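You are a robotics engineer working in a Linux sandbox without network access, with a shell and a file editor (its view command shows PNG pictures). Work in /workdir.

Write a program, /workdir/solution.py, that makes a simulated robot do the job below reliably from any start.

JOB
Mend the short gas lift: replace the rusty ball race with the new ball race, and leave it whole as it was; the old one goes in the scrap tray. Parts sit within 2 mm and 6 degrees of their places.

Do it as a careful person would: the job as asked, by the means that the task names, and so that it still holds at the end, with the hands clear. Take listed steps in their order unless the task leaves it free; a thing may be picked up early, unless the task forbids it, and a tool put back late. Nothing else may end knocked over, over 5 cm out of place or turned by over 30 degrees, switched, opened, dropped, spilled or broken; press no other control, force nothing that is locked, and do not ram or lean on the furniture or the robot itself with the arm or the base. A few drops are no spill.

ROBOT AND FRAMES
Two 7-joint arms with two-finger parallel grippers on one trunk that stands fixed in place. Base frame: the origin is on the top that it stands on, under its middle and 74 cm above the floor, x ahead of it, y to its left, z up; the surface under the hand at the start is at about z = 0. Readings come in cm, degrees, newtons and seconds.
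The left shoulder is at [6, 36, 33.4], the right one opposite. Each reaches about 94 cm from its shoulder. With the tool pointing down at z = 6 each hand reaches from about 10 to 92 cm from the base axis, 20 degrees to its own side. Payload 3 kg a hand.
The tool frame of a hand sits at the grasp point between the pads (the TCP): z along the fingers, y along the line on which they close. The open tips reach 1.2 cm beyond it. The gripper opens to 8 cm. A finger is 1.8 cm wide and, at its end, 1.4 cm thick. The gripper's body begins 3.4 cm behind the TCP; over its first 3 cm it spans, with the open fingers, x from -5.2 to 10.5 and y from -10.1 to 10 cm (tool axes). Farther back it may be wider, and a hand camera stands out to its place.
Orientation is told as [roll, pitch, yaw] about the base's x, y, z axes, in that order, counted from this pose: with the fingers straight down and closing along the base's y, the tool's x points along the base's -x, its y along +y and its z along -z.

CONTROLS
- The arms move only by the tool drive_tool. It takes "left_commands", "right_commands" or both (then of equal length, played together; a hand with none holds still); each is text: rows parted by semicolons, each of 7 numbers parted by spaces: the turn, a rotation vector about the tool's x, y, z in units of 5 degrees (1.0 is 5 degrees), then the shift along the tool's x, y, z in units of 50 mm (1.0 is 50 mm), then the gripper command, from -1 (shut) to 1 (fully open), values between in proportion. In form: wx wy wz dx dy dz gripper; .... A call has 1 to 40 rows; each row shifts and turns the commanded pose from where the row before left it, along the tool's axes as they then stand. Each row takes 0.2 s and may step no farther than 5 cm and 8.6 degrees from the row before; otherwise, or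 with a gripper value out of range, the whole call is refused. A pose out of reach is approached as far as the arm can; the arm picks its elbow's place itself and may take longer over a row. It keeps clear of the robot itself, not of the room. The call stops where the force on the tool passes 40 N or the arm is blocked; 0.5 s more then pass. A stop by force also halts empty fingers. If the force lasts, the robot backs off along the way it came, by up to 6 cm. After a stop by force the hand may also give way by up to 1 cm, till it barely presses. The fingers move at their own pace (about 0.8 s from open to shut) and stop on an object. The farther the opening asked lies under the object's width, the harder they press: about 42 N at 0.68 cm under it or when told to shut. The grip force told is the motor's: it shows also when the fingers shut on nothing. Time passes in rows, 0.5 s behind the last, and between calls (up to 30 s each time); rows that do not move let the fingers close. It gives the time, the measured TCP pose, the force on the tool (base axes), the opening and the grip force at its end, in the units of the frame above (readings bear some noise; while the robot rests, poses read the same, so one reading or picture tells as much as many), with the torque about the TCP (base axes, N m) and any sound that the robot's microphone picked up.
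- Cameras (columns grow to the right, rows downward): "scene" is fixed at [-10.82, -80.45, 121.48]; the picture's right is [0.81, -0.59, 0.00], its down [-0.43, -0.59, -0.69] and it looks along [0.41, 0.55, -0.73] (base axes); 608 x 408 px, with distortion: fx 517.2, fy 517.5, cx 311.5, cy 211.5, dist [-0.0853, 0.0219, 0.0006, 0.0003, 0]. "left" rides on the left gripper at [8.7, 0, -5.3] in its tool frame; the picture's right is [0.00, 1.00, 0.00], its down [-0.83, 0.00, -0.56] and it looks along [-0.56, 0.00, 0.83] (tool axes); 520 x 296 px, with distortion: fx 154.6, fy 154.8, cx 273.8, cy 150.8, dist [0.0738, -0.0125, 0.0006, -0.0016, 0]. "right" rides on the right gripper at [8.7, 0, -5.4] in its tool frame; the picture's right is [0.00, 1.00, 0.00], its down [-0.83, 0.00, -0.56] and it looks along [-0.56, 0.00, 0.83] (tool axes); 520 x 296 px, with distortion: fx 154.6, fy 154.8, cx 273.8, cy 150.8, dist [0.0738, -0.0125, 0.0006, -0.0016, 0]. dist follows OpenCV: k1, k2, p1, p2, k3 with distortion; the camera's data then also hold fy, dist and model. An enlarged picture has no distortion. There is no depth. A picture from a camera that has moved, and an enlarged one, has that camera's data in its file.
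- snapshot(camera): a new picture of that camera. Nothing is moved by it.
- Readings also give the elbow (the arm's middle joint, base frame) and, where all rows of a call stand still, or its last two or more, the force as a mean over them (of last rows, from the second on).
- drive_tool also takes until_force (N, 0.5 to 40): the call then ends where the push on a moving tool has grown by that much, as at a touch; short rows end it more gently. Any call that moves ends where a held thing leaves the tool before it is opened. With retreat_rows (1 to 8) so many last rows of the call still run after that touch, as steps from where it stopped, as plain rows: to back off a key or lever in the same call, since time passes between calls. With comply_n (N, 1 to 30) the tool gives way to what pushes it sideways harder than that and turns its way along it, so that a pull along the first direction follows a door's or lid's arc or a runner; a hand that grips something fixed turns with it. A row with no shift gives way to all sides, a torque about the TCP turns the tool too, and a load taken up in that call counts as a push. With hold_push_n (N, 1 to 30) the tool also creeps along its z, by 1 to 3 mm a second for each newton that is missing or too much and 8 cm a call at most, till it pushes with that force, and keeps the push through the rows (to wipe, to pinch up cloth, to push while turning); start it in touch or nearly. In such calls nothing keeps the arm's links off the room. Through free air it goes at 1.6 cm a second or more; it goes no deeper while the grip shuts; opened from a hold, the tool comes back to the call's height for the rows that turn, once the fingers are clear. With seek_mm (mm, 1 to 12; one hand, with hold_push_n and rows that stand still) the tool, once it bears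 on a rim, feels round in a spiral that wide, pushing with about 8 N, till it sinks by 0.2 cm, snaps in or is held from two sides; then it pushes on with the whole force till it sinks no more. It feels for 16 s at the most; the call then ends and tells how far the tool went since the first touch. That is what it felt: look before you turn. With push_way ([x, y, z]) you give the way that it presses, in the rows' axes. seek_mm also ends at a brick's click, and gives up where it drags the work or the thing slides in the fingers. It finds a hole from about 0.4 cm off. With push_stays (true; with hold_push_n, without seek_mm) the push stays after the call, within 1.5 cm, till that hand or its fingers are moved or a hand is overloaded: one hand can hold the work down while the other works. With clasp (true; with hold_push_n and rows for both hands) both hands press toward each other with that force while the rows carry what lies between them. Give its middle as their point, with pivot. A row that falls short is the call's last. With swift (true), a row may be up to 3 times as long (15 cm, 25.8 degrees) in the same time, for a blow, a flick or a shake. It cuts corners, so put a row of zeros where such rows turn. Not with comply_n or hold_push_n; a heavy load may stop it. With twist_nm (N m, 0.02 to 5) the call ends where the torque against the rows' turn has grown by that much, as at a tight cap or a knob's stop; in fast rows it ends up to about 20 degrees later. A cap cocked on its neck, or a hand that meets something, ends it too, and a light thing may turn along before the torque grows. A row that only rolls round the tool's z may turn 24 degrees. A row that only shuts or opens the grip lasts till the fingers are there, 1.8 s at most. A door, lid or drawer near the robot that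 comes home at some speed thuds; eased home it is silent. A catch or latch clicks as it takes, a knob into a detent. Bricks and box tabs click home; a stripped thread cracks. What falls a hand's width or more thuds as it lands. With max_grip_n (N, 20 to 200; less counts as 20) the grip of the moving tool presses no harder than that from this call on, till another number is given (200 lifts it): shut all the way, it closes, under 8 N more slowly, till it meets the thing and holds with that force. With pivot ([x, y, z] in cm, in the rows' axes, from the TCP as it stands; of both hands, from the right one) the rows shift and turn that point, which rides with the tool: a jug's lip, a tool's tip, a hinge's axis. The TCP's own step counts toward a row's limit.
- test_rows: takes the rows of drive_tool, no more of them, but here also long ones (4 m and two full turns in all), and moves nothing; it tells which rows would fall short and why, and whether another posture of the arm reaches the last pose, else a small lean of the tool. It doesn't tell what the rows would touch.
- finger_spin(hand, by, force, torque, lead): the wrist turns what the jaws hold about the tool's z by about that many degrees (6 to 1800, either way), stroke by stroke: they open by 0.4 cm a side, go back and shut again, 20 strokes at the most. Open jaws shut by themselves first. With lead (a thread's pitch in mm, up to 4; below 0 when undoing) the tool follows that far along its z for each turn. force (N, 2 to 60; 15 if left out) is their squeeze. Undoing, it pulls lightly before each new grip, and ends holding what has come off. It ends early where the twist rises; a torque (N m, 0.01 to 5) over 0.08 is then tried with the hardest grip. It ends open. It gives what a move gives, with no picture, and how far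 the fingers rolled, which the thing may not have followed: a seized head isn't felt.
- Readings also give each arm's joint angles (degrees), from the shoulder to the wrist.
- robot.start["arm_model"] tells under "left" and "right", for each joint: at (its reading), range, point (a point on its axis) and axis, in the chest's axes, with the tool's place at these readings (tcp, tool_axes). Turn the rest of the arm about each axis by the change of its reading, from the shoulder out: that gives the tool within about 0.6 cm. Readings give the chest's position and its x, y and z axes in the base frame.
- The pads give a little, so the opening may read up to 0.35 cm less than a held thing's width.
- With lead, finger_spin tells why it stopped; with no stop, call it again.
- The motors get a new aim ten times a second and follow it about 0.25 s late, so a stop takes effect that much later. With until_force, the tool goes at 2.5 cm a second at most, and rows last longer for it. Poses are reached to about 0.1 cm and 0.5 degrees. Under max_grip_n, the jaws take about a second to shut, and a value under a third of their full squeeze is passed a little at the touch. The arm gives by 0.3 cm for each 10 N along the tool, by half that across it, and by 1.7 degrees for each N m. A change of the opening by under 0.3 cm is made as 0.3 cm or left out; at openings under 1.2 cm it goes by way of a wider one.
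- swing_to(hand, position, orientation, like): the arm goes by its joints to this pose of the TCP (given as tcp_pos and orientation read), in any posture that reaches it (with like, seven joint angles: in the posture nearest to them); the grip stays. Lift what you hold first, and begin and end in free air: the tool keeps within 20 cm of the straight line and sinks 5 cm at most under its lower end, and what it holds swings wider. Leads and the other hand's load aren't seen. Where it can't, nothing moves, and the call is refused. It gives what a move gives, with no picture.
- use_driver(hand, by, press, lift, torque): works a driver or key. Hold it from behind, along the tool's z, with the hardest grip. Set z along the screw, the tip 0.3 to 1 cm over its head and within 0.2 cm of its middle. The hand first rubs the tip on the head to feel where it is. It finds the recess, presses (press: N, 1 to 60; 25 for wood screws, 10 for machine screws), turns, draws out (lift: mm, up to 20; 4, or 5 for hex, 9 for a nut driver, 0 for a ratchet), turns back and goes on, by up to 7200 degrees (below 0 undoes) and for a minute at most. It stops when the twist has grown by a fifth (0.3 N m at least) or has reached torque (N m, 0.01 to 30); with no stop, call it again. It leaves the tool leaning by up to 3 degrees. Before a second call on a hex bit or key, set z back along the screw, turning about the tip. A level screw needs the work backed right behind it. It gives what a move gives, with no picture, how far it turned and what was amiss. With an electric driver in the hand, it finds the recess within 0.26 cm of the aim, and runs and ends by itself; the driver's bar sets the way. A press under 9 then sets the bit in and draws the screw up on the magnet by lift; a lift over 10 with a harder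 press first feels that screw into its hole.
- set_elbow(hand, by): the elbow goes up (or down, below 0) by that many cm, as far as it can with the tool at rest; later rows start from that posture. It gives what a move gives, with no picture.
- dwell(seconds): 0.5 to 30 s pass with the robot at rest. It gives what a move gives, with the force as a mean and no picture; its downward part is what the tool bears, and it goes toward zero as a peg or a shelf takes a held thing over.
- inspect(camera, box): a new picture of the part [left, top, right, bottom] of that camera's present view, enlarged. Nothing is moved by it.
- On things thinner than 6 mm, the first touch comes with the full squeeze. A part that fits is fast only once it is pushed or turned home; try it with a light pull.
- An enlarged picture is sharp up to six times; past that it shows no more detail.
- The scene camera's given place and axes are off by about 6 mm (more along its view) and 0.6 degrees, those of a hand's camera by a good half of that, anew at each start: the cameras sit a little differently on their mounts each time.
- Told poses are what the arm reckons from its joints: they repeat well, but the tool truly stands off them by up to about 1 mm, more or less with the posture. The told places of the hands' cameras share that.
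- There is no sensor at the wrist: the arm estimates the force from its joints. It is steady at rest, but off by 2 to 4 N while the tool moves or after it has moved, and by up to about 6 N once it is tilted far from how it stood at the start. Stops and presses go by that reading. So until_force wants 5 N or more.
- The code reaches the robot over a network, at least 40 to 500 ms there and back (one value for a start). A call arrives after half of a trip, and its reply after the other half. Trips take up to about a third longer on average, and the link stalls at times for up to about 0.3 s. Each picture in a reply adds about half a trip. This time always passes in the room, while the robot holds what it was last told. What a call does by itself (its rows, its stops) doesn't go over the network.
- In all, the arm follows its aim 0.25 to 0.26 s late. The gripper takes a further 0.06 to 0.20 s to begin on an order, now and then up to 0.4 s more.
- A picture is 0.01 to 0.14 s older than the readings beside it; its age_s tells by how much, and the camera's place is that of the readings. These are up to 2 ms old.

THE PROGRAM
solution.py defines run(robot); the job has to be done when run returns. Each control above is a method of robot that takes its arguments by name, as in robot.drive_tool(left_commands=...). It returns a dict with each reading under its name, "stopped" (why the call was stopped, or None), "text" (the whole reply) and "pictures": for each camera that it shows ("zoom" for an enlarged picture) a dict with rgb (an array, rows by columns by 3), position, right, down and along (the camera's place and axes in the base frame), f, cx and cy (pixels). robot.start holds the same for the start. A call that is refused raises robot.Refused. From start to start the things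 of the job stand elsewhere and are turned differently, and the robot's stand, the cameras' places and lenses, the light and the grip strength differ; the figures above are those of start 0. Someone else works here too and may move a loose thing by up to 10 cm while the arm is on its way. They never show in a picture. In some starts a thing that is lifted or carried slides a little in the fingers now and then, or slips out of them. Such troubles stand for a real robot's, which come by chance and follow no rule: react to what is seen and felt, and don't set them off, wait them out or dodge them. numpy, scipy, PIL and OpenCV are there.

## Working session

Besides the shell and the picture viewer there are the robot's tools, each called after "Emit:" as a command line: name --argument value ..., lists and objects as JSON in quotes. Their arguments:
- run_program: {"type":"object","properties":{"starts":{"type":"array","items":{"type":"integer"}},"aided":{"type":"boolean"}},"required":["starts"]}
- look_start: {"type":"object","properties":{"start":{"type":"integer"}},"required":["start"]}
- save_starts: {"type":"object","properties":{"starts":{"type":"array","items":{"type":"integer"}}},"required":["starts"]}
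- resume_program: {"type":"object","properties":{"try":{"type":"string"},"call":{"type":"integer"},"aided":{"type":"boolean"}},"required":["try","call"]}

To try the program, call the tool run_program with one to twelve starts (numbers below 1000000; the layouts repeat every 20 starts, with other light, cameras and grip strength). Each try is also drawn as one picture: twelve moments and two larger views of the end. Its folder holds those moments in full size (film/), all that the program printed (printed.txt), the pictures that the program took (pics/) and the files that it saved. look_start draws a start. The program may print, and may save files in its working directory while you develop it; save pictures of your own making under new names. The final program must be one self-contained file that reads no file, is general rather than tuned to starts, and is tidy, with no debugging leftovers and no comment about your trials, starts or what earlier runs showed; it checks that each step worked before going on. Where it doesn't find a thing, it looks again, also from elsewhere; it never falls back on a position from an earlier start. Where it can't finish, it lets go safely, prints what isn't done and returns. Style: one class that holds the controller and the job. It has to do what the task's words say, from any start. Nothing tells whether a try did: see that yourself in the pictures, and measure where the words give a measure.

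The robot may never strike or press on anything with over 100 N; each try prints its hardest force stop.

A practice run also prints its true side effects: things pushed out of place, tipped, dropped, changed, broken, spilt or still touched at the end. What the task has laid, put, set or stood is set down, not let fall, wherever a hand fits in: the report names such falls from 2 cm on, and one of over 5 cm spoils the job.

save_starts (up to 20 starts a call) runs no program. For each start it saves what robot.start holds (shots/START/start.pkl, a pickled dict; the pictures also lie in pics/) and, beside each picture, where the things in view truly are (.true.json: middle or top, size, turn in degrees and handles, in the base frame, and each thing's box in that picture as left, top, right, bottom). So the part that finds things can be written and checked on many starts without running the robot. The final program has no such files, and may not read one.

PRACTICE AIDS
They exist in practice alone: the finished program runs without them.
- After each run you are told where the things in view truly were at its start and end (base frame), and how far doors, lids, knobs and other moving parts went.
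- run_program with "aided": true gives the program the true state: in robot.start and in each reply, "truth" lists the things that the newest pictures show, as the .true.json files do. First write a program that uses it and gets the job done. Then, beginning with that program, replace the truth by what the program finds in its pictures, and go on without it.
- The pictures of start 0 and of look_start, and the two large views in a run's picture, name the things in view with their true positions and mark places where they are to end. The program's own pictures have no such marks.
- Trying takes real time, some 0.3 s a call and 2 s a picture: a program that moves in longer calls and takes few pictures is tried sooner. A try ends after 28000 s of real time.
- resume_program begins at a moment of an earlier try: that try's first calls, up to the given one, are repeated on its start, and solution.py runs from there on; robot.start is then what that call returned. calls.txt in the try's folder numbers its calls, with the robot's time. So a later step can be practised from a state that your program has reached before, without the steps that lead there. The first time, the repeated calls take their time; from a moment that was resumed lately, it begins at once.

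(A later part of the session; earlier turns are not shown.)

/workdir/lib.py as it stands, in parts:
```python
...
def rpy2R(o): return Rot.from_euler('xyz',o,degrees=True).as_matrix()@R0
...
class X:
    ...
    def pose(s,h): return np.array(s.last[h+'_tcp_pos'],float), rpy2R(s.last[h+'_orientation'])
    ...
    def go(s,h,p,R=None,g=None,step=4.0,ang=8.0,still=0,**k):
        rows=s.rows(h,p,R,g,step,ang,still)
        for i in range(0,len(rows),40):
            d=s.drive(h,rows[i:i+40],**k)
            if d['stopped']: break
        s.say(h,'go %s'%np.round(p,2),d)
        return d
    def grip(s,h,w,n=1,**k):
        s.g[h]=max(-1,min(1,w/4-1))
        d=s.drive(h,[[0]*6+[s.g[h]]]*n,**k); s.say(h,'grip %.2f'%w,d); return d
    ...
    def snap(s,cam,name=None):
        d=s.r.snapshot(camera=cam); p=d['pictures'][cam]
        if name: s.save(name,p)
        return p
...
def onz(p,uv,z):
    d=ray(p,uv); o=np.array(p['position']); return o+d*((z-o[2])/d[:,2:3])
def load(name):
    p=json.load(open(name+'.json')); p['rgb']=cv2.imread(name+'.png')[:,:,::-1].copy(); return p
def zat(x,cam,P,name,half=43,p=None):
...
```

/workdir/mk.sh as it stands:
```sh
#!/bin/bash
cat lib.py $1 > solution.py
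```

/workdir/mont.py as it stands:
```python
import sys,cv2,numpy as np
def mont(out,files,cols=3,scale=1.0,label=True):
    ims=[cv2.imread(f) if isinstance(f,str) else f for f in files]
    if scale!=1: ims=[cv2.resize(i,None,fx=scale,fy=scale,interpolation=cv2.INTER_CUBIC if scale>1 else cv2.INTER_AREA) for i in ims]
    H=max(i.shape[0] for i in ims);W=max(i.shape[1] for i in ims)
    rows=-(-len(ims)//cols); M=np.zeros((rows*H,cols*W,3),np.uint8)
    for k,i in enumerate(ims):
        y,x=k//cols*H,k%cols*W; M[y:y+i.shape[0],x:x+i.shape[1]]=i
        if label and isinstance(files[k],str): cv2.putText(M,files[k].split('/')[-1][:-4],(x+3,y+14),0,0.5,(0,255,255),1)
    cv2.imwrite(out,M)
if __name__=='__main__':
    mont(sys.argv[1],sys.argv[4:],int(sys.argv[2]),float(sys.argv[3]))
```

Emit:
run_program --starts '[7]' --aided true

```text
start 7: the program ran to its end; ended at 40 s after 36 calls; force stops 0; side effects: lift keeper is still touched; picture: runs/003_start7/film.png
truly, at the start (base frame, cm): new ball race middle [24.0, -4.0, 2.0], turned -90.0 degrees; outer tube middle [32.0, -17.0, 15.5], turned -90.0 degrees; nylon washer middle [32.0, -17.0, 20.6], turned -90.0 degrees; end washer middle [32.0, -17.0, 21.0], turned -90.0 degrees; retaining cap middle [32.0, -17.0, 22.0], turned -90.0 degrees; lift scrap top [35.0, 5.0, 1.3], turned -90.0 degrees; gas lift leaflet middle [57.9, -27.4, 13.3], turned -89.0 degrees; scrap tray middle [35.0, 5.0, 2.2], turned -90.0 degrees
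truly, at the end (base frame, cm): new ball race middle [24.0, -4.0, 2.0], turned -90.0 degrees; outer tube middle [32.0, -17.0, 15.5], turned -90.0 degrees; nylon washer middle [32.0, -17.0, 20.6], turned -90.0 degrees; end washer middle [32.0, -17.0, 21.0], turned -90.0 degrees; retaining cap middle [32.0, -17.0, 27.2], turned -90.0 degrees; lift scrap top [35.0, 5.0, 1.3], turned -90.0 degrees; clamped gas spring middle [32.0, -17.0, 11.6], turned -90.0 degrees; gas lift kit board middle [32.0, -17.0, 1.3], turned -90.0 degrees; gas lift leaflet middle [57.9, -27.4, 13.3], turned -89.0 degrees; scrap tray middle [35.0, 5.0, 2.2], turned -90.0 degrees
op None []
t=28.9 right pull -> [32.03, -17.01, 22.83] [0.0, 0.0, 0.0] F [2.9, -1.7, -1.9] M [0.16, 0.2, 0.31] w 2.3 35.9 stop None []
0]]
t=30.0 right pull -> [32.03, -17.02, 22.83] [0.0, 0.0, 0.0] F [3.7, -0.9, -8.5] M [0.17, 0.19, 0.31] w 2.3 36.0 stop None []
0.0, 1.0]]
t=31.2 right pull -> [32.05, -17.0, 23.39] [0.0, 0.0, 0.0] F [2.2, -3.6, -2.2] M [0.3, 0.28, 0.06] w 2.3 35.9 stop None []
0]]
heard: pop
t=32.3 right pull -> [32.01, -17.0, 23.6] [0.0, 0.0, 0.0] F [1.7, -4.0, -1.2] M [0.4, 0.21, 0.06] w 2.3 36.0 stop None []
0]]
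t=33.4 right pull -> [32.0, -17.01, 23.83] [0.0, 0.0, 0.0] F [0.7, -3.3, -1.8] M [0.48, 0.17, 0.13] w 2.3 36.1 stop None []
0]]
t=34.5 right pull -> [32.01, -17.02, 23.99] [0.0, 0.0, 0.0] F [1.5, -3.0, -1.9] M [0.28, 0.25, 0.16] w 2.3 36.1 stop None []
0]]
t=35.5 right pull -> [32.02, -17.01, 24.18] [0.0, 0.0, 0.0] F [1.4, -3.5, -1.2] M [0.36, 0.17, 0.25] w 2.3 36.4 stop None []
0]]
t=36.7 right pull -> [32.0, -16.99, 24.37] [0.0, 0.0, 0.0] F [0.3, -3.7, -1.5] M [0.25, 0.14, 0.09] w 2.3 36.2 stop None []
0]]
t=37.8 right go [ 32. -17.  28.] -> [32.0, -17.05, 28.01] [-0.1, 0.0, 0.0] F [0.9, -1.9, -0.2] M [0.12, 0.09, 0.2] w 2.3 35.9 stop None []
[{"name": "new ball race", "centre": [24.0, -4.0, 2.0], "size": [2.5, 2.5, 0.5], "yaw": -90.0, "tilt": 0, "foot_top_z": [1.7, 2.2]}, {"name": "outer tube", "centre": [32.0, -17.0, 15.5], "size": [5.0, 5.0, 10.0], "yaw": -90.0, "tilt": 0, "foot_top_z": [10.5, 20.5]}, {"name": "nylon washer", "centre": [32.0, -17.0, 20.6], "size": [3.4, 3.4, 0.3], "yaw": -90.0, "tilt": 0, "foot_top_z": [20.5, 20.8]}, {"name": "end washer", "centre": [32.0, -17.0, 21.0], "size": [2.8, 2.8, 0.4], "yaw": -90.0, "tilt": 0, "foot_top_z": [20.8, 21.2]}, {"name": "retaining cap", "centre": [32.0, -17.0, 27.2], "size": [2.4, 2.4, 1.5], "yaw": -90.0, "tilt": 0, "foot_top_z": [26.5, 28.0]}, {"name": "lift scrap", "top": [35.0, 5.0, 1.3], "size": [11.4, 8.4], "yaw": -90.0}, {"name": "clamped gas spring", "centre": [32.0, -17.0, 11.6], "size": [12.0, 12.0, 21.4], "yaw": -90.0, "tilt": 0, "foot_top_z": [0.9, 22.3]}, {"name": "gas lift kit board", "centre": [32.0, -17.0, 1.3], "size": [62.0, 28.0, 2.5], "yaw": -90.0, "tilt": 0, "foot_top_z": [0.0, 2.5]}, {"name": "gas lift leaflet", "centre": [57.9, -27.4, 13.3], "size": [42.0, 19.3, 26.5], "yaw": -89.0, "tilt":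 0, "foot_top_z": [0.0, 26.5]}, {"name": "scrap tray", "centre": [35.0, 5.0, 2.2], "size": [12.0, 9.0, 2.5], "yaw": -90.0, "tilt": 0, "foot_top_z": [0.9, 3.4]}]
```

```bash
cd /workdir; R=runs/003_start7; head -c 3500 $R/printed.txt | cut -c1-220; cat $R/calls.txt | tr '\n' ';'; python3 mont.py v/a.png 3 1 $R/pegs.png $R/pegs2.png $R/a.png $R/a_z.png $R/f_open1.png $R/f_open2.png $R/f_34.png $R/f_0.png $R/b_z.png $R/c_z.png $R/d_z.png $R/d_held.png; python3 mont.py v/b.png 3 1 $R/f_scene*.png $R/[bcd]_s.png
```

```text
t=3.3 right go [ 30 -38  25] -> [29.98, -37.99, 24.98] [0.1, -0.1, 0.0] F [1.9, -2.4, 2.3] M [0.12, 0.12, 0.04] w 8.0 0.0 stop None []
t=5.1 right go [ 26 -38  14] -> [29.49, -37.99, 23.58] [0.0, 0.0, 0.0] F [1.4, -1.9, 0.2] M [-0.01, 0.17, 0.12] w 8.0 0.1 stop None []
t=6.8 right go [ 26 -38  30] -> [29.48, -38.0, 23.58] [0.0, 0.0, 0.0] F [1.5, -2.0, 0.3] M [0.01, 0.17, 0.11] w 8.0 0.0 stop None []
t=9.6 right go [ 32. -17.  30.] -> [32.01, -17.12, 30.05] [0.0, 0.0, 0.0] F [1.7, -1.2, 0.7] M [0.17, 0.21, 0.07] w 8.0 0.2 stop None []
[{"name": "new ball race", "centre": [24.0, -4.0, 2.0], "size": [2.5, 2.5, 0.5], "yaw": -90.0, "tilt": 0, "foot_top_z": [1.7, 2.2]}, {"name": "outer tube", "centre": [32.0, -17.0, 15.5], "size": [5.0, 5.0, 10.0], "yaw": 
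t=14.9 right grip 3.40 -> [32.0, -16.96, 30.05] [0.0, 0.0, 0.0] F [2.5, -2.1, 2.2] M [0.2, 0.19, 0.12] w 3.39 0.2 stop None []
t=17.6 right grip 0.00 -> [32.0, -16.97, 30.05] [0.0, 0.0, 0.0] F [2.6, -2.3, 2.4] M [0.21, 0.2, 0.13] w 0.0 28.0 stop None []
t=20.2 right grip 4.50 -> [32.0, -16.97, 30.04] [0.0, 0.0, 0.0] F [2.6, -2.2, 2.2] M [0.2, 0.2, 0.11] w 4.48 0.1 stop None []
t=24.0 right go [ 32.  -17.   22.8] -> [32.02, -17.01, 22.81] [-0.1, 0.0, 0.0] F [2.4, -2.3, 1.2] M [0.16, 0.19, 0.31] w 4.48 0.0 stop None []
t=26.6 right grip 0.00 -> [32.03, -17.01, 22.83] [0.0, 0.0, 0.0] F [2.4, -2.4, 1.1] M [0.16, 0.22, 0.29] w 2.3 36.0 stop None []
t=28.9 right pull -> [32.03, -17.01, 22.83] [0.0, 0.0, 0.0] F [2.9, -1.7, -1.9] M [0.16, 0.2, 0.31] w 2.3 35.9 stop None []
0]]
t=30.0 right pull -> [32.03, -17.02, 22.83] [0.0, 0.0, 0.0] F [3.7, -0.9, -8.5] M [0.17, 0.19, 0.31] w 2.3 36.0 stop None []
0.0, 1.0]]
t=31.2 right pull -> [32.05, -17.0, 23.39] [0.0, 0.0, 0.0] F [2.2, -3.6, -2.2] M [0.3, 0.28, 0.06] w 2.3 35.9 stop None []
0]]
heard: pop
t=32.3 right pull -> [32.01, -17.0, 23.6] [0.0, 0.0, 0.0] F [1.7, -4.0, -1.2] M [0.4, 0.21, 0.06] w 2.3 36.0 stop None []
0]]
t=33.4 right pull -> [32.0, -17.01, 23.83] [0.0, 0.0, 0.0] F [0.7, -3.3, -1.8] M [0.48, 0.17, 0.13] w 2.3 36.1 stop None []
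0]]
t=34.5 right pull -> [32.01, -17.02, 23.99] [0.0, 0.0, 0.0] F [1.5, -3.0, -1.9] M [0.28, 0.25, 0.16] w 2.3 36.1 stop None []
0]]
t=35.5 right pull -> [32.02, -17.01, 24.18] [0.0, 0.0, 0.0] F [1.4, -3.5, -1.2] M [0.36, 0.17, 0.25] w 2.3 36.4 stop None []
0]]
t=36.7 right pull -> [32.0, -16.99, 24.37] [0.0, 0.0, 0.0] F [0.3, -3.7, -1.5] M [0.25
1 3.3 s drive_tool;2 3.7 s snapshot;3 5.1 s drive_tool;4 5.5 s snapshot;5 6.8 s drive_tool;6 9.6 s drive_tool;7 9.9 s snapshot;8 10.5 s inspect;9 11.1 s inspect;10 11.7 s inspect;11 12.2 s inspect;12 14.9 s drive_tool;13 15.3 s inspect;14 15.9 s inspect;15 17.6 s drive_tool;16 17.9 s inspect;17 18.5 s inspect;18 20.2 s drive_tool;19 24.0 s drive_tool;20 24.4 s inspect;21 24.9 s inspect;22 26.6 s drive_tool;23 27.0 s inspect;24 27.6 s inspect;25 28.9 s drive_tool;26 30.0 s drive_tool;27 31.2 s drive_tool;28 32.3 s drive_tool;29 33.4 s drive_tool;30 34.5 s drive_tool;31 35.5 s drive_tool;32 36.7 s drive_tool;33 37.8 s drive_tool;34 38.1 s inspect;35 38.7 s inspect;36 39.3 s inspect;
```

View /workdir/v/a.png

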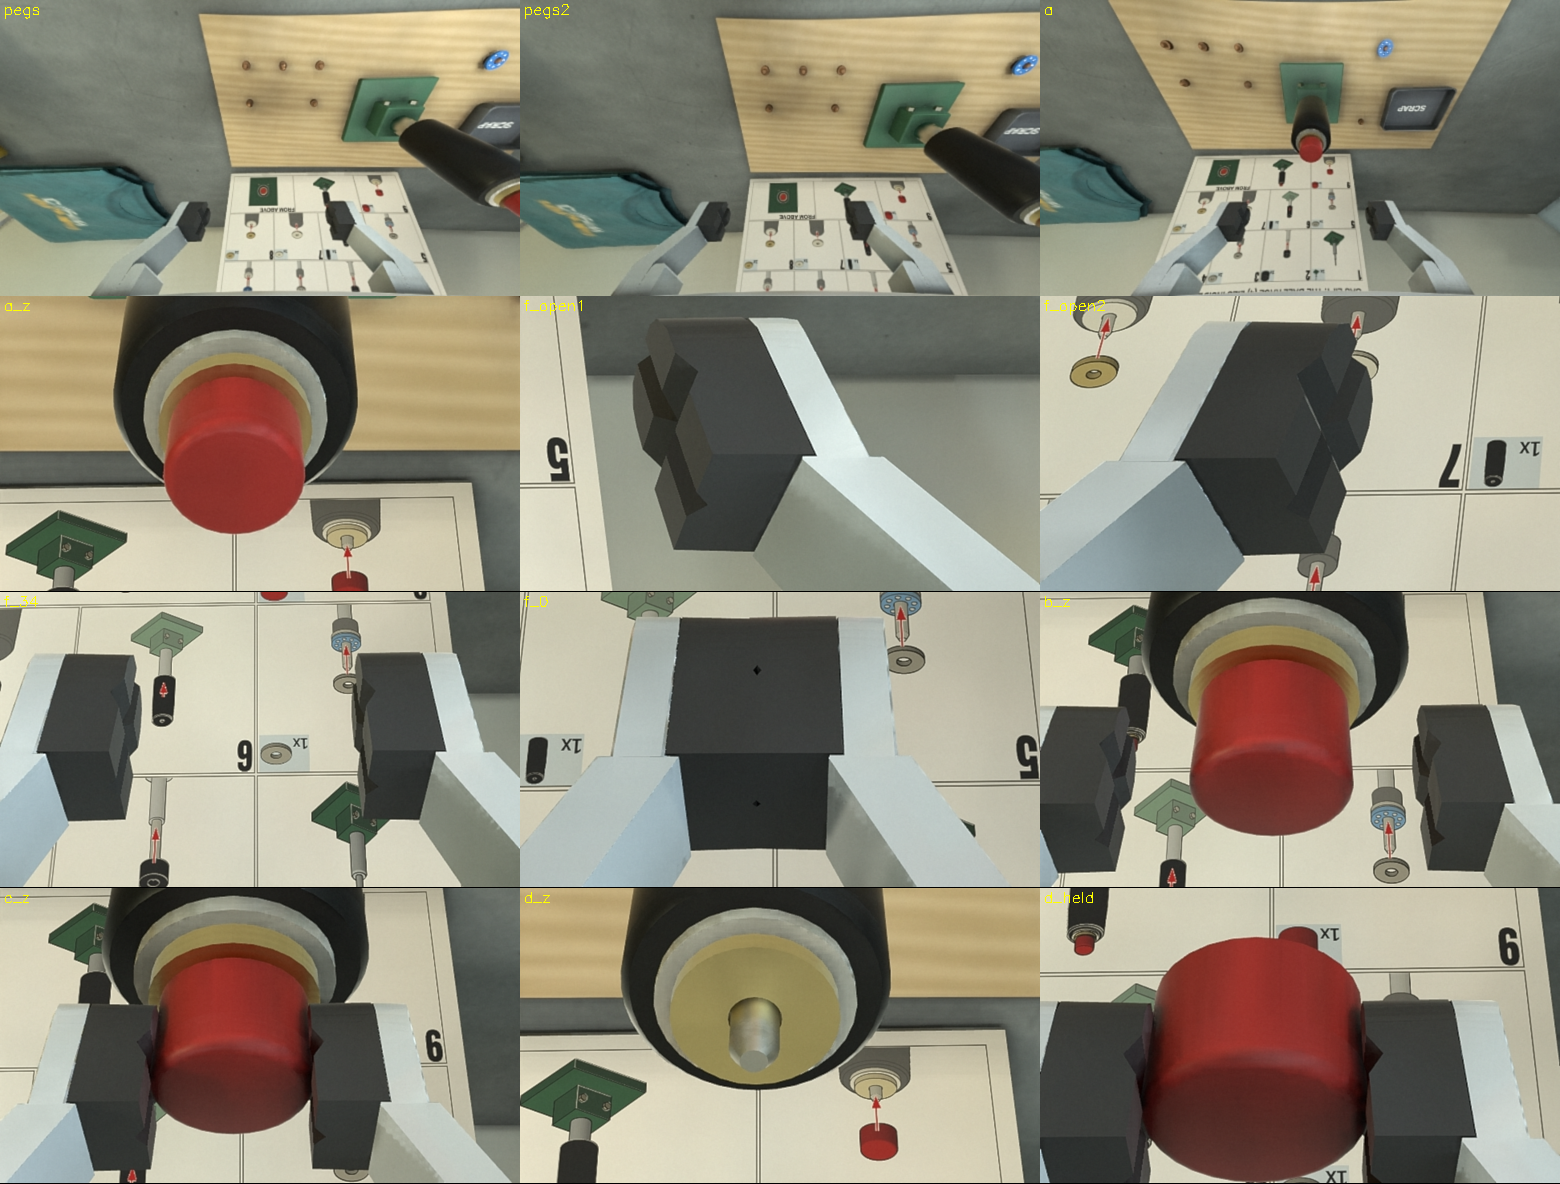

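View /workdir/v/b.png

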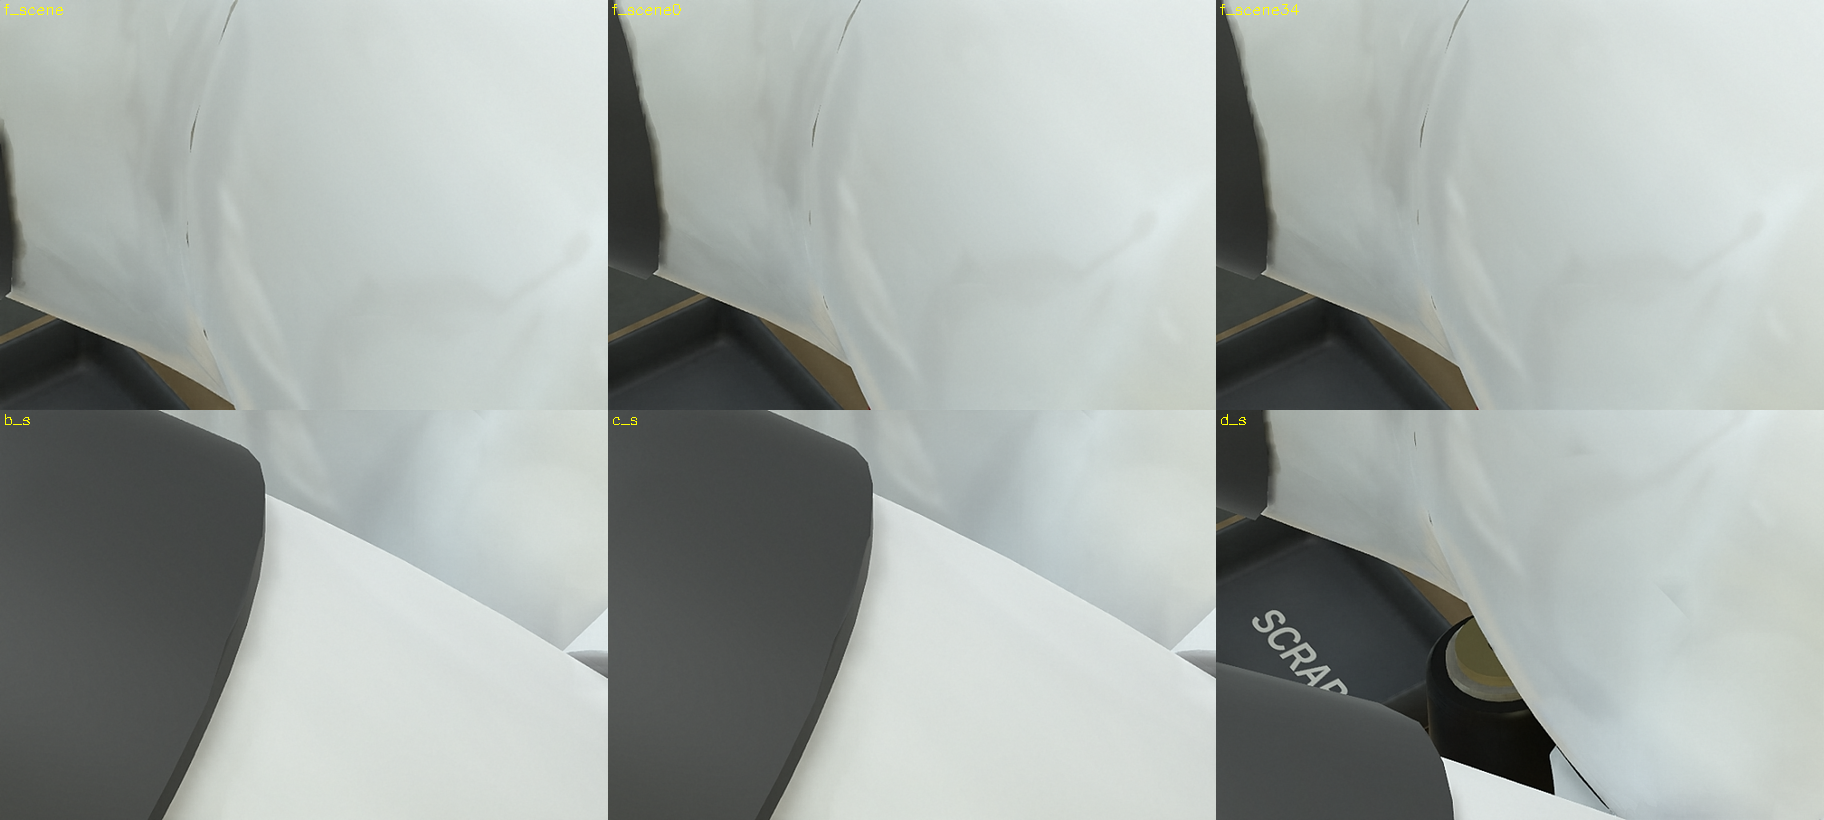

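```bash
cd /workdir; python3 -c "
from lib import *
p=load('runs/003_start7/pegs')
print(onz(p,[(246,65),(283,65),(319,65),(250,103),(314,103),(495,60)],2.0).round(2))
p=load('runs/003_start7/a')
print(onz(p,[(127,45),(164,46),(199,48),(145,83),(208,84),(321,121),(345,48)],2.0).round(2))
"
cat > e3.py <<'EOF'
def run(robot):
    x=X(robot)
    def rows_from(h,pts):
        p0,Ra=x.pose(h); out=[]
        for p,R in pts:
            rv=Rot.from_matrix(Ra.T@R).as_rotvec(); d=Ra.T@(np.array(p)-p0)
            out.append(list(np.degrees(rv)/5)+list(d/5)+[0]); p0,Ra=np.array(p,float),R
        return ';'.join(' '.join('%.4f'%v for v in r) for r in out)
    for h in ('right',):
      for P in ([24,-35],[24,-41],[24,-47],[32,-35],[32,-46],[40,-12],[24,-9],[24,1],[35,0],[22,0],[35,10],[32,-22]):
        for yaw in (0,45,-45,90,-90,-179):
            Ry=rpy2R([0,0,yaw])
            t=robot.test_rows(**{h+'_commands':rows_from(h,[([40,-30,35],Ry),(P+[30],Ry),(P+[15],Ry),(P+[2.5],Ry)])})
            print(h,P,yaw,t['text'][:300].replace('\n',' | '))
EOF
./mk.sh e3.py
```

```text
[[ 24.22 -42.32   2.  ]
 [ 24.2  -36.46   2.  ]
 [ 24.25 -30.76   2.  ]
 [ 30.14 -42.26   2.  ]
 [ 30.16 -30.62   2.  ]
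 [ 24.33  -5.     2.  ]]
[[ 24.37 -41.93   2.  ]
 [ 24.29 -35.91   2.  ]
 [ 24.38 -30.09   2.  ]
 [ 30.26 -41.91   2.  ]
 [ 30.12 -30.06   2.  ]
 [ 37.87  -6.21   2.  ]
 [ 24.35  -4.54   2.  ]]
```

Emit:
run_program --starts '[0]'

```text
start 0: the program ran to its end; ended at 17 s after 72 calls; force stops 0; side effects: none; picture: runs/004_start0/film.png
truly, at the start (base frame, cm): new ball race middle [24.0, -9.0, 2.0], turned -90.0 degrees; outer tube middle [32.0, -22.0, 15.5], turned -90.0 degrees; nylon washer middle [32.0, -22.0, 20.6], turned -90.0 degrees; end washer middle [32.0, -22.0, 21.0], turned -90.0 degrees; retaining cap middle [32.0, -22.0, 22.0], turned -90.0 degrees; lift scrap top [35.0, 0.0, 1.3], turned -90.0 degrees; gas lift leaflet middle [60.6, -16.2, 13.3], turned -87.0 degrees
truly, at the end (base frame, cm): new ball race middle [24.0, -9.0, 2.0], turned -90.0 degrees; outer tube middle [32.0, -22.0, 15.5], turned -90.0 degrees; nylon washer middle [32.0, -22.0, 20.6], turned -90.0 degrees; end washer middle [32.0, -22.0, 21.0], turned -90.0 degrees; retaining cap middle [32.0, -22.0, 22.0], turned -90.0 degrees; lift scrap top [35.0, 0.0, 1.3], turned -90.0 degrees; gas lift leaflet middle [60.6, -16.2, 13.3], turned -87.0 degrees
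ght [24, -9] 45 every row is in reach
right [24, -9] -45 every row is in reach
right [24, -9] 90 every row is in reach
right [24, -9] -90 every row is in reach
right [24, -9] -179 right hand would fall short: row 1, 2, 3, 4 (row 1: joint 2, 7 at its end (1 is at the shoulder); short by 0.9 cm and 8.0 degrees; another posture of the arm reaches the last pose)
right [24, 1] 0 every row is in reach
right [24, 1] 45 every row is in reach
right [24, 1] -45 every row is in reach
right [24, 1] 90 every row is in reach
right [24, 1] -90 every row is in reach
right [24, 1] -179 right hand would fall short: row 1, 2, 3, 4 (row 1: joint 2, 7 at its end (1 is at the shoulder); short by 0.9 cm and 8.0 degrees; another posture of the arm reaches the last pose)
right [35, 0] 0 every row is in reach
right [35, 0] 45 every row is in reach
right [35, 0] -45 every row is in reach
right [35, 0] 90 every row is in reach
right [35, 0] -90 every row is in reach
right [35, 0] -179 right hand would fall short: row 1, 2, 3, 4 (row 1: joint 2, 7 at its end (1 is at the shoulder); short by 0.9 cm and 8.0 degrees; another posture of the arm reaches the last pose)
right [22, 0] 0 every row is in reach
right [22, 0] 45 every row is in reach
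right [22, 0] -45 every row is in reach
right [22, 0] 90 every row is in reach
right [22, 0] -90 right hand would fall short: row 4 (row 4: the arm would meet the robot's body; short by 3.0 cm and 0.0 degrees; another posture of the arm reaches the last pose)
right [22, 0] -179 right hand would fall short: row 1, 2, 3, 4 (row 1: joint 2, 7 at its end (1 is at the shoulder); short by 0.9 cm and 8.0 degrees; another posture of the arm reaches the last pose)
right [35, 10] 0 every row is in reach
right [35, 10] 45 every row is in reach
right [35, 10] -45 every row is in reach
right [35, 10] 90 every row is in reach
right [35, 10] -90 every row is in reach
right [35, 10] -179 right hand would fall short: row 1, 2, 3, 4 (row 1: joint 2, 7 at its end (1 is at the shoulder); short by 0.9 cm and 8.0 degrees; another posture of the arm reaches the last pose)
right [32, -22] 0 every row is in reach
right [32, -22] 45 every row is in reach
right [32, -22] -45 every row is in reach
right [32, -22] 90 every row is in reach
right [32, -22] -90 every row is in reach
right [32, -22] -179 right hand would fall short: row 1, 2, 3, 4 (row 1: joint 2, 7 at its end (1 is at the shoulder); short by 0.9 cm and 8.0 degrees; another posture of the arm reaches the last pose)
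```

```bash
cd /workdir; cut -c1-230 runs/004_start0/printed.txt | head -37
```

```text
right [24, -35] 0 right hand would fall short: row 2, 3, 4 (row 2: the arm would meet the robot's body; short by 0.7 cm and 0.0 degrees; no clear posture reaches the last pose from here; it does with the tool turned by [-21.0, 21.
right [24, -35] 45 right hand would fall short: row 2, 3, 4 (row 2: the arm would meet the robot's body; short by 1.0 cm and 0.0 degrees; another posture of the arm reaches the last pose)
right [24, -35] -45 right hand would fall short: row 2, 3, 4 (row 2: the arm would meet the robot's body; short by 0.4 cm and 0.0 degrees; another posture of the arm reaches the last pose)
right [24, -35] 90 right hand would fall short: row 2, 3, 4 (row 2: the arm would meet the robot's body; short by 1.3 cm and 0.0 degrees; no clear posture reaches the last pose from here; it does with the tool turned by [-21.0, 21
right [24, -35] -90 right hand would fall short: row 2, 3, 4 (row 2: the arm would meet the robot's body; short by 0.8 cm and 0.0 degrees; no clear posture reaches the last pose from here; it does with the tool turned by [0.0, 30.
right [24, -35] -179 right hand would fall short: row 1, 2, 3, 4 (row 1: joint 2, 7 at its end (1 is at the shoulder); short by 0.9 cm and 8.0 degrees; another posture of the arm reaches the last pose)
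right [24, -41] 0 right hand would fall short: row 2, 3, 4 (row 2: the arm would meet the robot's body; short by 0.8 cm and 0.0 degrees; no clear posture reaches the last pose from here; it does with the tool turned by [0.0, 15.0,
right [24, -41] 45 right hand would fall short: row 3, 4 (row 3: joint 2, 4 at its end (1 is at the shoulder); short by 13.7 cm and 0.0 degrees; no clear posture reaches the last pose from here; it does with the tool turned by [-1
right [24, -41] -45 right hand would fall short: row 2, 3, 4 (row 2: the arm would meet the robot's body; short by 0.9 cm and 0.0 degrees; no clear posture reaches the last pose from here; it does with the tool turned by [-11.0, 1
right [24, -41] 90 right hand would fall short: row 2, 3, 4 (row 2: the arm would meet the robot's body; short by 1.3 cm and 0.0 degrees; no clear posture reaches the last pose from here; it does with the tool turned by [0.0, 15.0
right [24, -41] -90 right hand would fall short: row 2, 3, 4 (row 2: the arm would meet the robot's body; short by 0.9 cm and 0.0 degrees; no clear posture reaches the last pose from here; it does with the tool turned by [0.0, 15.
right [24, -41] -179 right hand would fall short: row 1, 2, 3, 4 (row 1: joint 2, 7 at its end (1 is at the shoulder); short by 0.9 cm and 8.0 degrees; another posture of the arm reaches the last pose)
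right [24, -47] 0 right hand would fall short: row 3, 4 (row 3: joint 2, 4 at its end (1 is at the shoulder); short by 10.9 cm and 0.0 degrees; another posture of the arm reaches the last pose)
right [24, -47] 45 right hand would fall short: row 3, 4 (row 3: the arm would meet the robot's body; short by 11.5 cm and 0.0 degrees; another posture of the arm reaches the last pose)
right [24, -47] -45 right hand would fall short: row 3, 4 (row 3: the arm would meet the robot's body; short by 11.4 cm and 0.0 degrees; another posture of the arm reaches the last pose)
right [24, -47] 90 right hand would fall short: row 3, 4 (row 3: joint 2, 4 at its end (1 is at the shoulder); short by 10.9 cm and 0.0 degrees; another posture of the arm reaches the last pose)
right [24, -47] -90 right hand would fall short: row 3, 4 (row 3: joint 2, 4 at its end (1 is at the shoulder); short by 10.9 cm and 0.0 degrees; another posture of the arm reaches the last pose)
right [24, -47] -179 right hand would fall short: row 1, 2, 3, 4 (row 1: joint 2, 7 at its end (1 is at the shoulder); short by 0.9 cm and 8.0 degrees; another posture of the arm reaches the last pose)
right [32, -35] 0 right hand would fall short: row 3, 4 (row 3: the arm would meet the robot's body; short by 4.6 cm and 0.0 degrees; another posture of the arm reaches the last pose)
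right [32, -35] 45 right hand would fall short: row 3, 4 (row 3: the arm would meet the robot's body; short by 4.5 cm and 0.0 degrees; another posture of the arm reaches the last pose)
right [32, -35] -45 right hand would fall short: row 3, 4 (row 3: the arm would meet the robot's body; short by 4.6 cm and 0.0 degrees; another posture of the arm reaches the last pose)
right [32, -35] 90 right hand would fall short: row 3, 4 (row 3: the arm would meet the robot's body; short by 4.5 cm and 0.0 degrees; another posture of the arm reaches the last pose)
right [32, -35] -90 right hand would fall short: row 3, 4 (row 3: the arm would meet the robot's body; short by 4.6 cm and 0.0 degrees; another posture of the arm reaches the last pose)
right [32, -35] -179 right hand would fall short: row 1, 2, 3, 4 (row 1: joint 2, 7 at its end (1 is at the shoulder); short by 0.9 cm and 8.0 degrees; another posture of the arm reaches the last pose)
right [32, -46] 0 every row is in reach
right [32, -46] 45 every row is in reach
right [32, -46] -45 every row is in reach
right [32, -46] 90 every row is in reach
right [32, -46] -90 every row is in reach
right [32, -46] -179 right hand would fall short: row 1, 2 (row 1: joint 2, 7 at its end (1 is at the shoulder); short by 0.9 cm and 8.0 degrees; another posture of the arm reaches the last pose)
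right [40, -12] 0 every row is in reach
right [40, -12] 45 every row is in reach
right [40, -12] -45 every row is in reach
right [40, -12] 90 every row is in reach
right [40, -12] -90 every row is in reach
right [40, -12] -179 right hand would fall short: row 1, 2, 3, 4 (row 1: joint 2, 7 at its end (1 is at the shoulder); short by 0.9 cm and 8.0 degrees; another posture of the arm reaches the last pose)
right [24, -9] 0 every row is in reach
```

```bash
cd /workdir; cat >> lib.py <<'EOF'
def tr(x,*names):
    for t in x.last.get('truth',[]):
        if not names or any(n in t['name'] for n in names): print('   T',t['name'],t.get('centre',t.get('top')),t['size'],'tilt',t.get('tilt'),t.get('foot_top_z'))
def fine(x,h,p,R=None,**k):
    d=x.go(h,p,R,**k)
    if not d['stopped'] and np.linalg.norm(x.pose(h)[0]-p)>0.04: d=x.go(h,p,R,still=1)
    return d
EOF
cat > e4.py <<'EOF'
def run(robot):
    x=X(robot); h='left'; D=rpy2R([0,0,0])
    A=np.array([32,-22,0.])
    Rr=rpy2R([0,-56,90])
    x.go('right',[45,-38,40],Rr)
    x.go(h,[45,-12,40],D)
    x.go('right',[45,-26,37],Rr)
    t,R=x.pose(h)
    zat(x,'right',t+[0,4,0],'fs1');zat(x,'right',t+[0,-4,0],'fs2'); x.snap('right','fs')
    x.go(h,[45,-12,40],rpy2R([0,0,-90]),g=-0.5,still=3); zat(x,'right',t,'fs3')
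    x.go('right',[45,-45,40],Rr)
    x.go('right',[35,-65,42],D)
    x.go(h,A+[0,0,30],D,g=0.1)
    fine(x,h,A+[0,0,22.7],D); x.grip(h,0)
    x.go(h,A+[0,0,23.7],step=0.3); print(x.last['text'][-30:])
    x.go(h,A+[0,0,27],step=2)
    zat(x,h,A+[0,0,21.5],'a_top')
    x.go(h,[22,15,27]); x.go(h,[22,15,4])
    x.go(h,[22,15,1],step=0.5,until_force=6); tr(x,'cap')
    x.grip(h,4); x.go(h,[22,15,27]); x.go(h,A+[0,0,27],D)
    # touch the tube's top beside the washers
    x.grip(h,3.7); fine(x,h,A+[0,0,22.5],D)
    x.go(h,A+[0,0,21],step=0.1,until_force=6); zat(x,h,A+[0,0,21],'b_touch',55)
    x.go(h,A+[0,0,22.6]); fine(x,h,A+[0,0,22.05],D); x.grip(h,0); zat(x,h,A+[0,0,21],'c_end',55); tr(x,'washer')
    x.go(h,A+[0,0,24],step=0.5); zat(x,h,A+[0,0,22],'d_end',55); tr(x,'washer')
    x.go(h,A+[0,0,27],step=2);
    x.go(h,[22,8,27]); x.go(h,[22,8,4]);zat(x,h,[22,8,3],'e_end',55); tr(x,'washer')
    x.go(h,[22,8,1],step=0.5,until_force=6);zat(x,h,[22,8,1],'f_end',55); tr(x,'washer')
    x.grip(h,4); x.go(h,[22,8,27]); x.go(h,A+[0,0,27],D)
    x.grip(h,4.2);x.go(h,A+[0,0,22.6]); fine(x,h,A+[0,0,21.72],D); x.grip(h,0); zat(x,h,A+[0,0,21],'g_nyl',55); tr(x,'washer')
    x.go(h,A+[0,0,24],step=0.5); zat(x,h,A+[0,0,22],'h_nyl',55); tr(x,'washer')
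    x.go(h,A+[0,0,27],step=2);
    x.go(h,[22,1,27]); x.go(h,[22,1,4])
    x.go(h,[22,1,1],step=0.5,until_force=6);zat(x,h,[22,1,1],'i_nyl',55); tr(x,'washer')
    x.grip(h,4.5); x.go(h,[22,1,27]); x.go(h,A+[0,0,27],D,g=0.7)
    zat(x,h,A+[0,0,21],'j_tube',55)
    fine(x,h,A+[0,0,19.5],D,step=2); x.grip(h,0); x.snap(h,'k_tube')
    x.go(h,A+[0,0,24],step=1); x.go(h,A+[0,0,33],step=2); x.snap(h,'l_tube'); zat(x,h,A+[0,0,23],'m_tube',55); tr(x)
    x.go(h,[42,20,33]); x.go(h,[42,20,12]); x.go(h,[42,20,7],step=0.5,until_force=6); tr(x,'tube'); x.grip(h,8); x.go(h,[42,20,28])
    x.go(h,A+[0,0,28],D,g=0); zat(x,h,A+[0,0,20],'n_stack'); tr(x)
    x.go(h,A+[-4,0,23],D); zat(x,h,A+[0,0,19.5],'o_stack')
    x.go(h,A+[-6,0,23],rpy2R([0,-40,0])); zat(x,h,A+[0,0,19.5],'p_stack'); tr(x)
    x.go(h,A+[0,0,28],D)
EOF
./mk.sh e4.py
```

```text
(no output)
```

Emit:
run_program --starts '[0]' --aided true

```text
start 0: the program ran to its end; ended at 123 s after 80 calls; force stops 0; side effects: none; picture: runs/005_start0/film.png
truly, at the start (base frame, cm): new ball race middle [24.0, -9.0, 2.0], turned -90.0 degrees; outer tube middle [32.0, -22.0, 15.5], turned -90.0 degrees; nylon washer middle [32.0, -22.0, 20.6], turned -90.0 degrees; end washer middle [32.0, -22.0, 21.0], turned -90.0 degrees; retaining cap middle [32.0, -22.0, 22.0], turned -90.0 degrees; lift scrap top [35.0, 0.0, 1.3], turned -90.0 degrees; gas lift leaflet middle [60.6, -16.2, 13.3], turned -87.0 degrees
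truly, at the end (base frame, cm): rubber bumper middle [32.0, -22.0, 18.5], turned -90.0 degrees; thrust washer middle [32.0, -22.0, 19.3], turned -90.0 degrees; new ball race middle [24.0, -9.0, 2.0], turned -90.0 degrees; thrust washer middle [42.1, 20.0, 0.2], turned -90.0 degrees; outer tube middle [42.2, 20.0, 5.0], turned -90.0 degrees; nylon washer middle [22.1, 0.9, 1.1], turned -90.0 degrees; end washer middle [22.1, 7.9, 1.1], turned -90.0 degrees; retaining cap middle [22.0, 15.0, 0.8], turned -90.0 degrees; rusty ball race middle [32.0, -22.0, 19.7], turned -90.0 degrees; lift scrap top [35.0, 0.0, 1.3], turned -90.0 degrees; clamped gas spring middle [32.0, -22.0, 11.6], turned -90.0 degrees; gas lift kit board middle [32.0, -22.0, 1.3], turned -90.0 degrees; gas lift leaflet middle [60.6, -16.2, 13.3], turned -87.0 degrees; scrap tray middle [35.0, 0.0, 2.2], turned -90.0 degrees
.4] M [-0.08, 0.17, -0.01] w 4.0 0.0 stop None []
   T rubber bumper [32.0, -22.0, 18.5] [2.2, 2.2, 1.2] tilt 0 [17.9, 19.1]
   T thrust washer [32.0, -22.0, 19.3] [2.5, 2.5, 0.3] tilt 0 [19.1, 19.4]
   T new ball race [24.0, -9.0, 2.0] [2.5, 2.5, 0.5] tilt 0 [1.7, 2.2]
   T thrust washer [42.1, 20.0, 0.2] [2.5, 2.5, 0.3] tilt 0 [0.0, 0.3]
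   T outer tube [42.2, 20.0, 5.0] [5.0, 5.0, 10.0] tilt 0 [0.0, 10.0]
   T nylon washer [22.1, 0.9, 1.1] [3.4, 3.4, 0.3] tilt 0 [0.9, 1.2]
   T end washer [22.1, 7.9, 1.1] [2.8, 2.8, 0.4] tilt 0 [0.9, 1.3]
   T retaining cap [22.0, 15.0, 0.8] [2.4, 2.4, 1.5] tilt 0 [0.0, 1.5]
   T rusty ball race [32.0, -22.0, 19.7] [2.5, 2.5, 0.5] tilt 0 [19.4, 19.9]
   T lift scrap [35.0, 0.0, 1.3] [11.4, 8.4] tilt None None
   T clamped gas spring [32.0, -22.0, 11.6] [12.0, 12.0, 21.4] tilt 0 [0.9, 22.3]
   T gas lift kit board [32.0, -22.0, 1.3] [62.0, 28.0, 2.5] tilt 0 [0.0, 2.5]
   T gas lift leaflet [60.6, -16.2, 13.3] [42.0, 19.3, 26.5] tilt 0 [0.0, 26.5]
   T scrap tray [35.0, 0.0, 2.2] [12.0, 9.0, 2.5] tilt 0 [0.9, 3.4]
t=117.3 left go [ 28. -22.  23.] -> [28.02, -22.04, 22.93] [0.1, -0.1, 0.0] F [0.3, 0.4, -0.2] M [-0.02, 0.03, 0.11] w 4.0 0.0 stop None []
t=120.0 left go [ 26. -22.  23.] -> [26.34, -21.97, 22.97] [-0.1, -31.6, 0.3] F [1.5, 0.6, -0.1] M [-0.07, 0.28, 0.03] w 4.0 0.0 stop None []
   T rubber bumper [32.0, -22.0, 18.5] [2.2, 2.2, 1.2] tilt 0 [17.9, 19.1]
   T thrust washer [32.0, -22.0, 19.3] [2.5, 2.5, 0.3] tilt 0 [19.1, 19.4]
   T new ball race [24.0, -9.0, 2.0] [2.5, 2.5, 0.5] tilt 0 [1.7, 2.2]
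   T thrust washer [42.1, 20.0, 0.2] [2.5, 2.5, 0.3] tilt 0 [0.0, 0.3]
   T outer tube [42.2, 20.0, 5.0] [5.0, 5.0, 10.0] tilt 0 [0.0, 10.0]
   T nylon washer [22.1, 0.9, 1.1] [3.4, 3.4, 0.3] tilt 0 [0.9, 1.2]
   T end washer [22.1, 7.9, 1.1] [2.8, 2.8, 0.4] tilt 0 [0.9, 1.3]
   T retaining cap [22.0, 15.0, 0.8] [2.4, 2.4, 1.5] tilt 0 [0.0, 1.5]
   T rusty ball race [32.0, -22.0, 19.7] [2.5, 2.5, 0.5] tilt 0 [19.4, 19.9]
   T lift scrap [35.0, 0.0, 1.3] [11.4, 8.4] tilt None None
   T clamped gas spring [32.0, -22.0, 11.6] [12.0, 12.0, 21.4] tilt 0 [0.9, 22.3]
   T gas lift kit board [32.0, -22.0, 1.3] [62.0, 28.0, 2.5] tilt 0 [0.0, 2.5]
   T scrap tray [35.0, 0.0, 2.2] [12.0, 9.0, 2.5] tilt 0 [0.9, 3.4]
   T gas lift leaflet [60.6, -16.2, 13.3] [42.0, 19.3, 26.5] tilt 0 [0.0, 26.5]
t=122.7 left go [ 32. -22.  28.] -> [32.04, -22.02, 28.0] [-0.2, 0.1, -0.3] F [0.8, 0.0, 0.1] M [-0.1, 0.23, 0.04] w 4.0 0.0 stop None []
```

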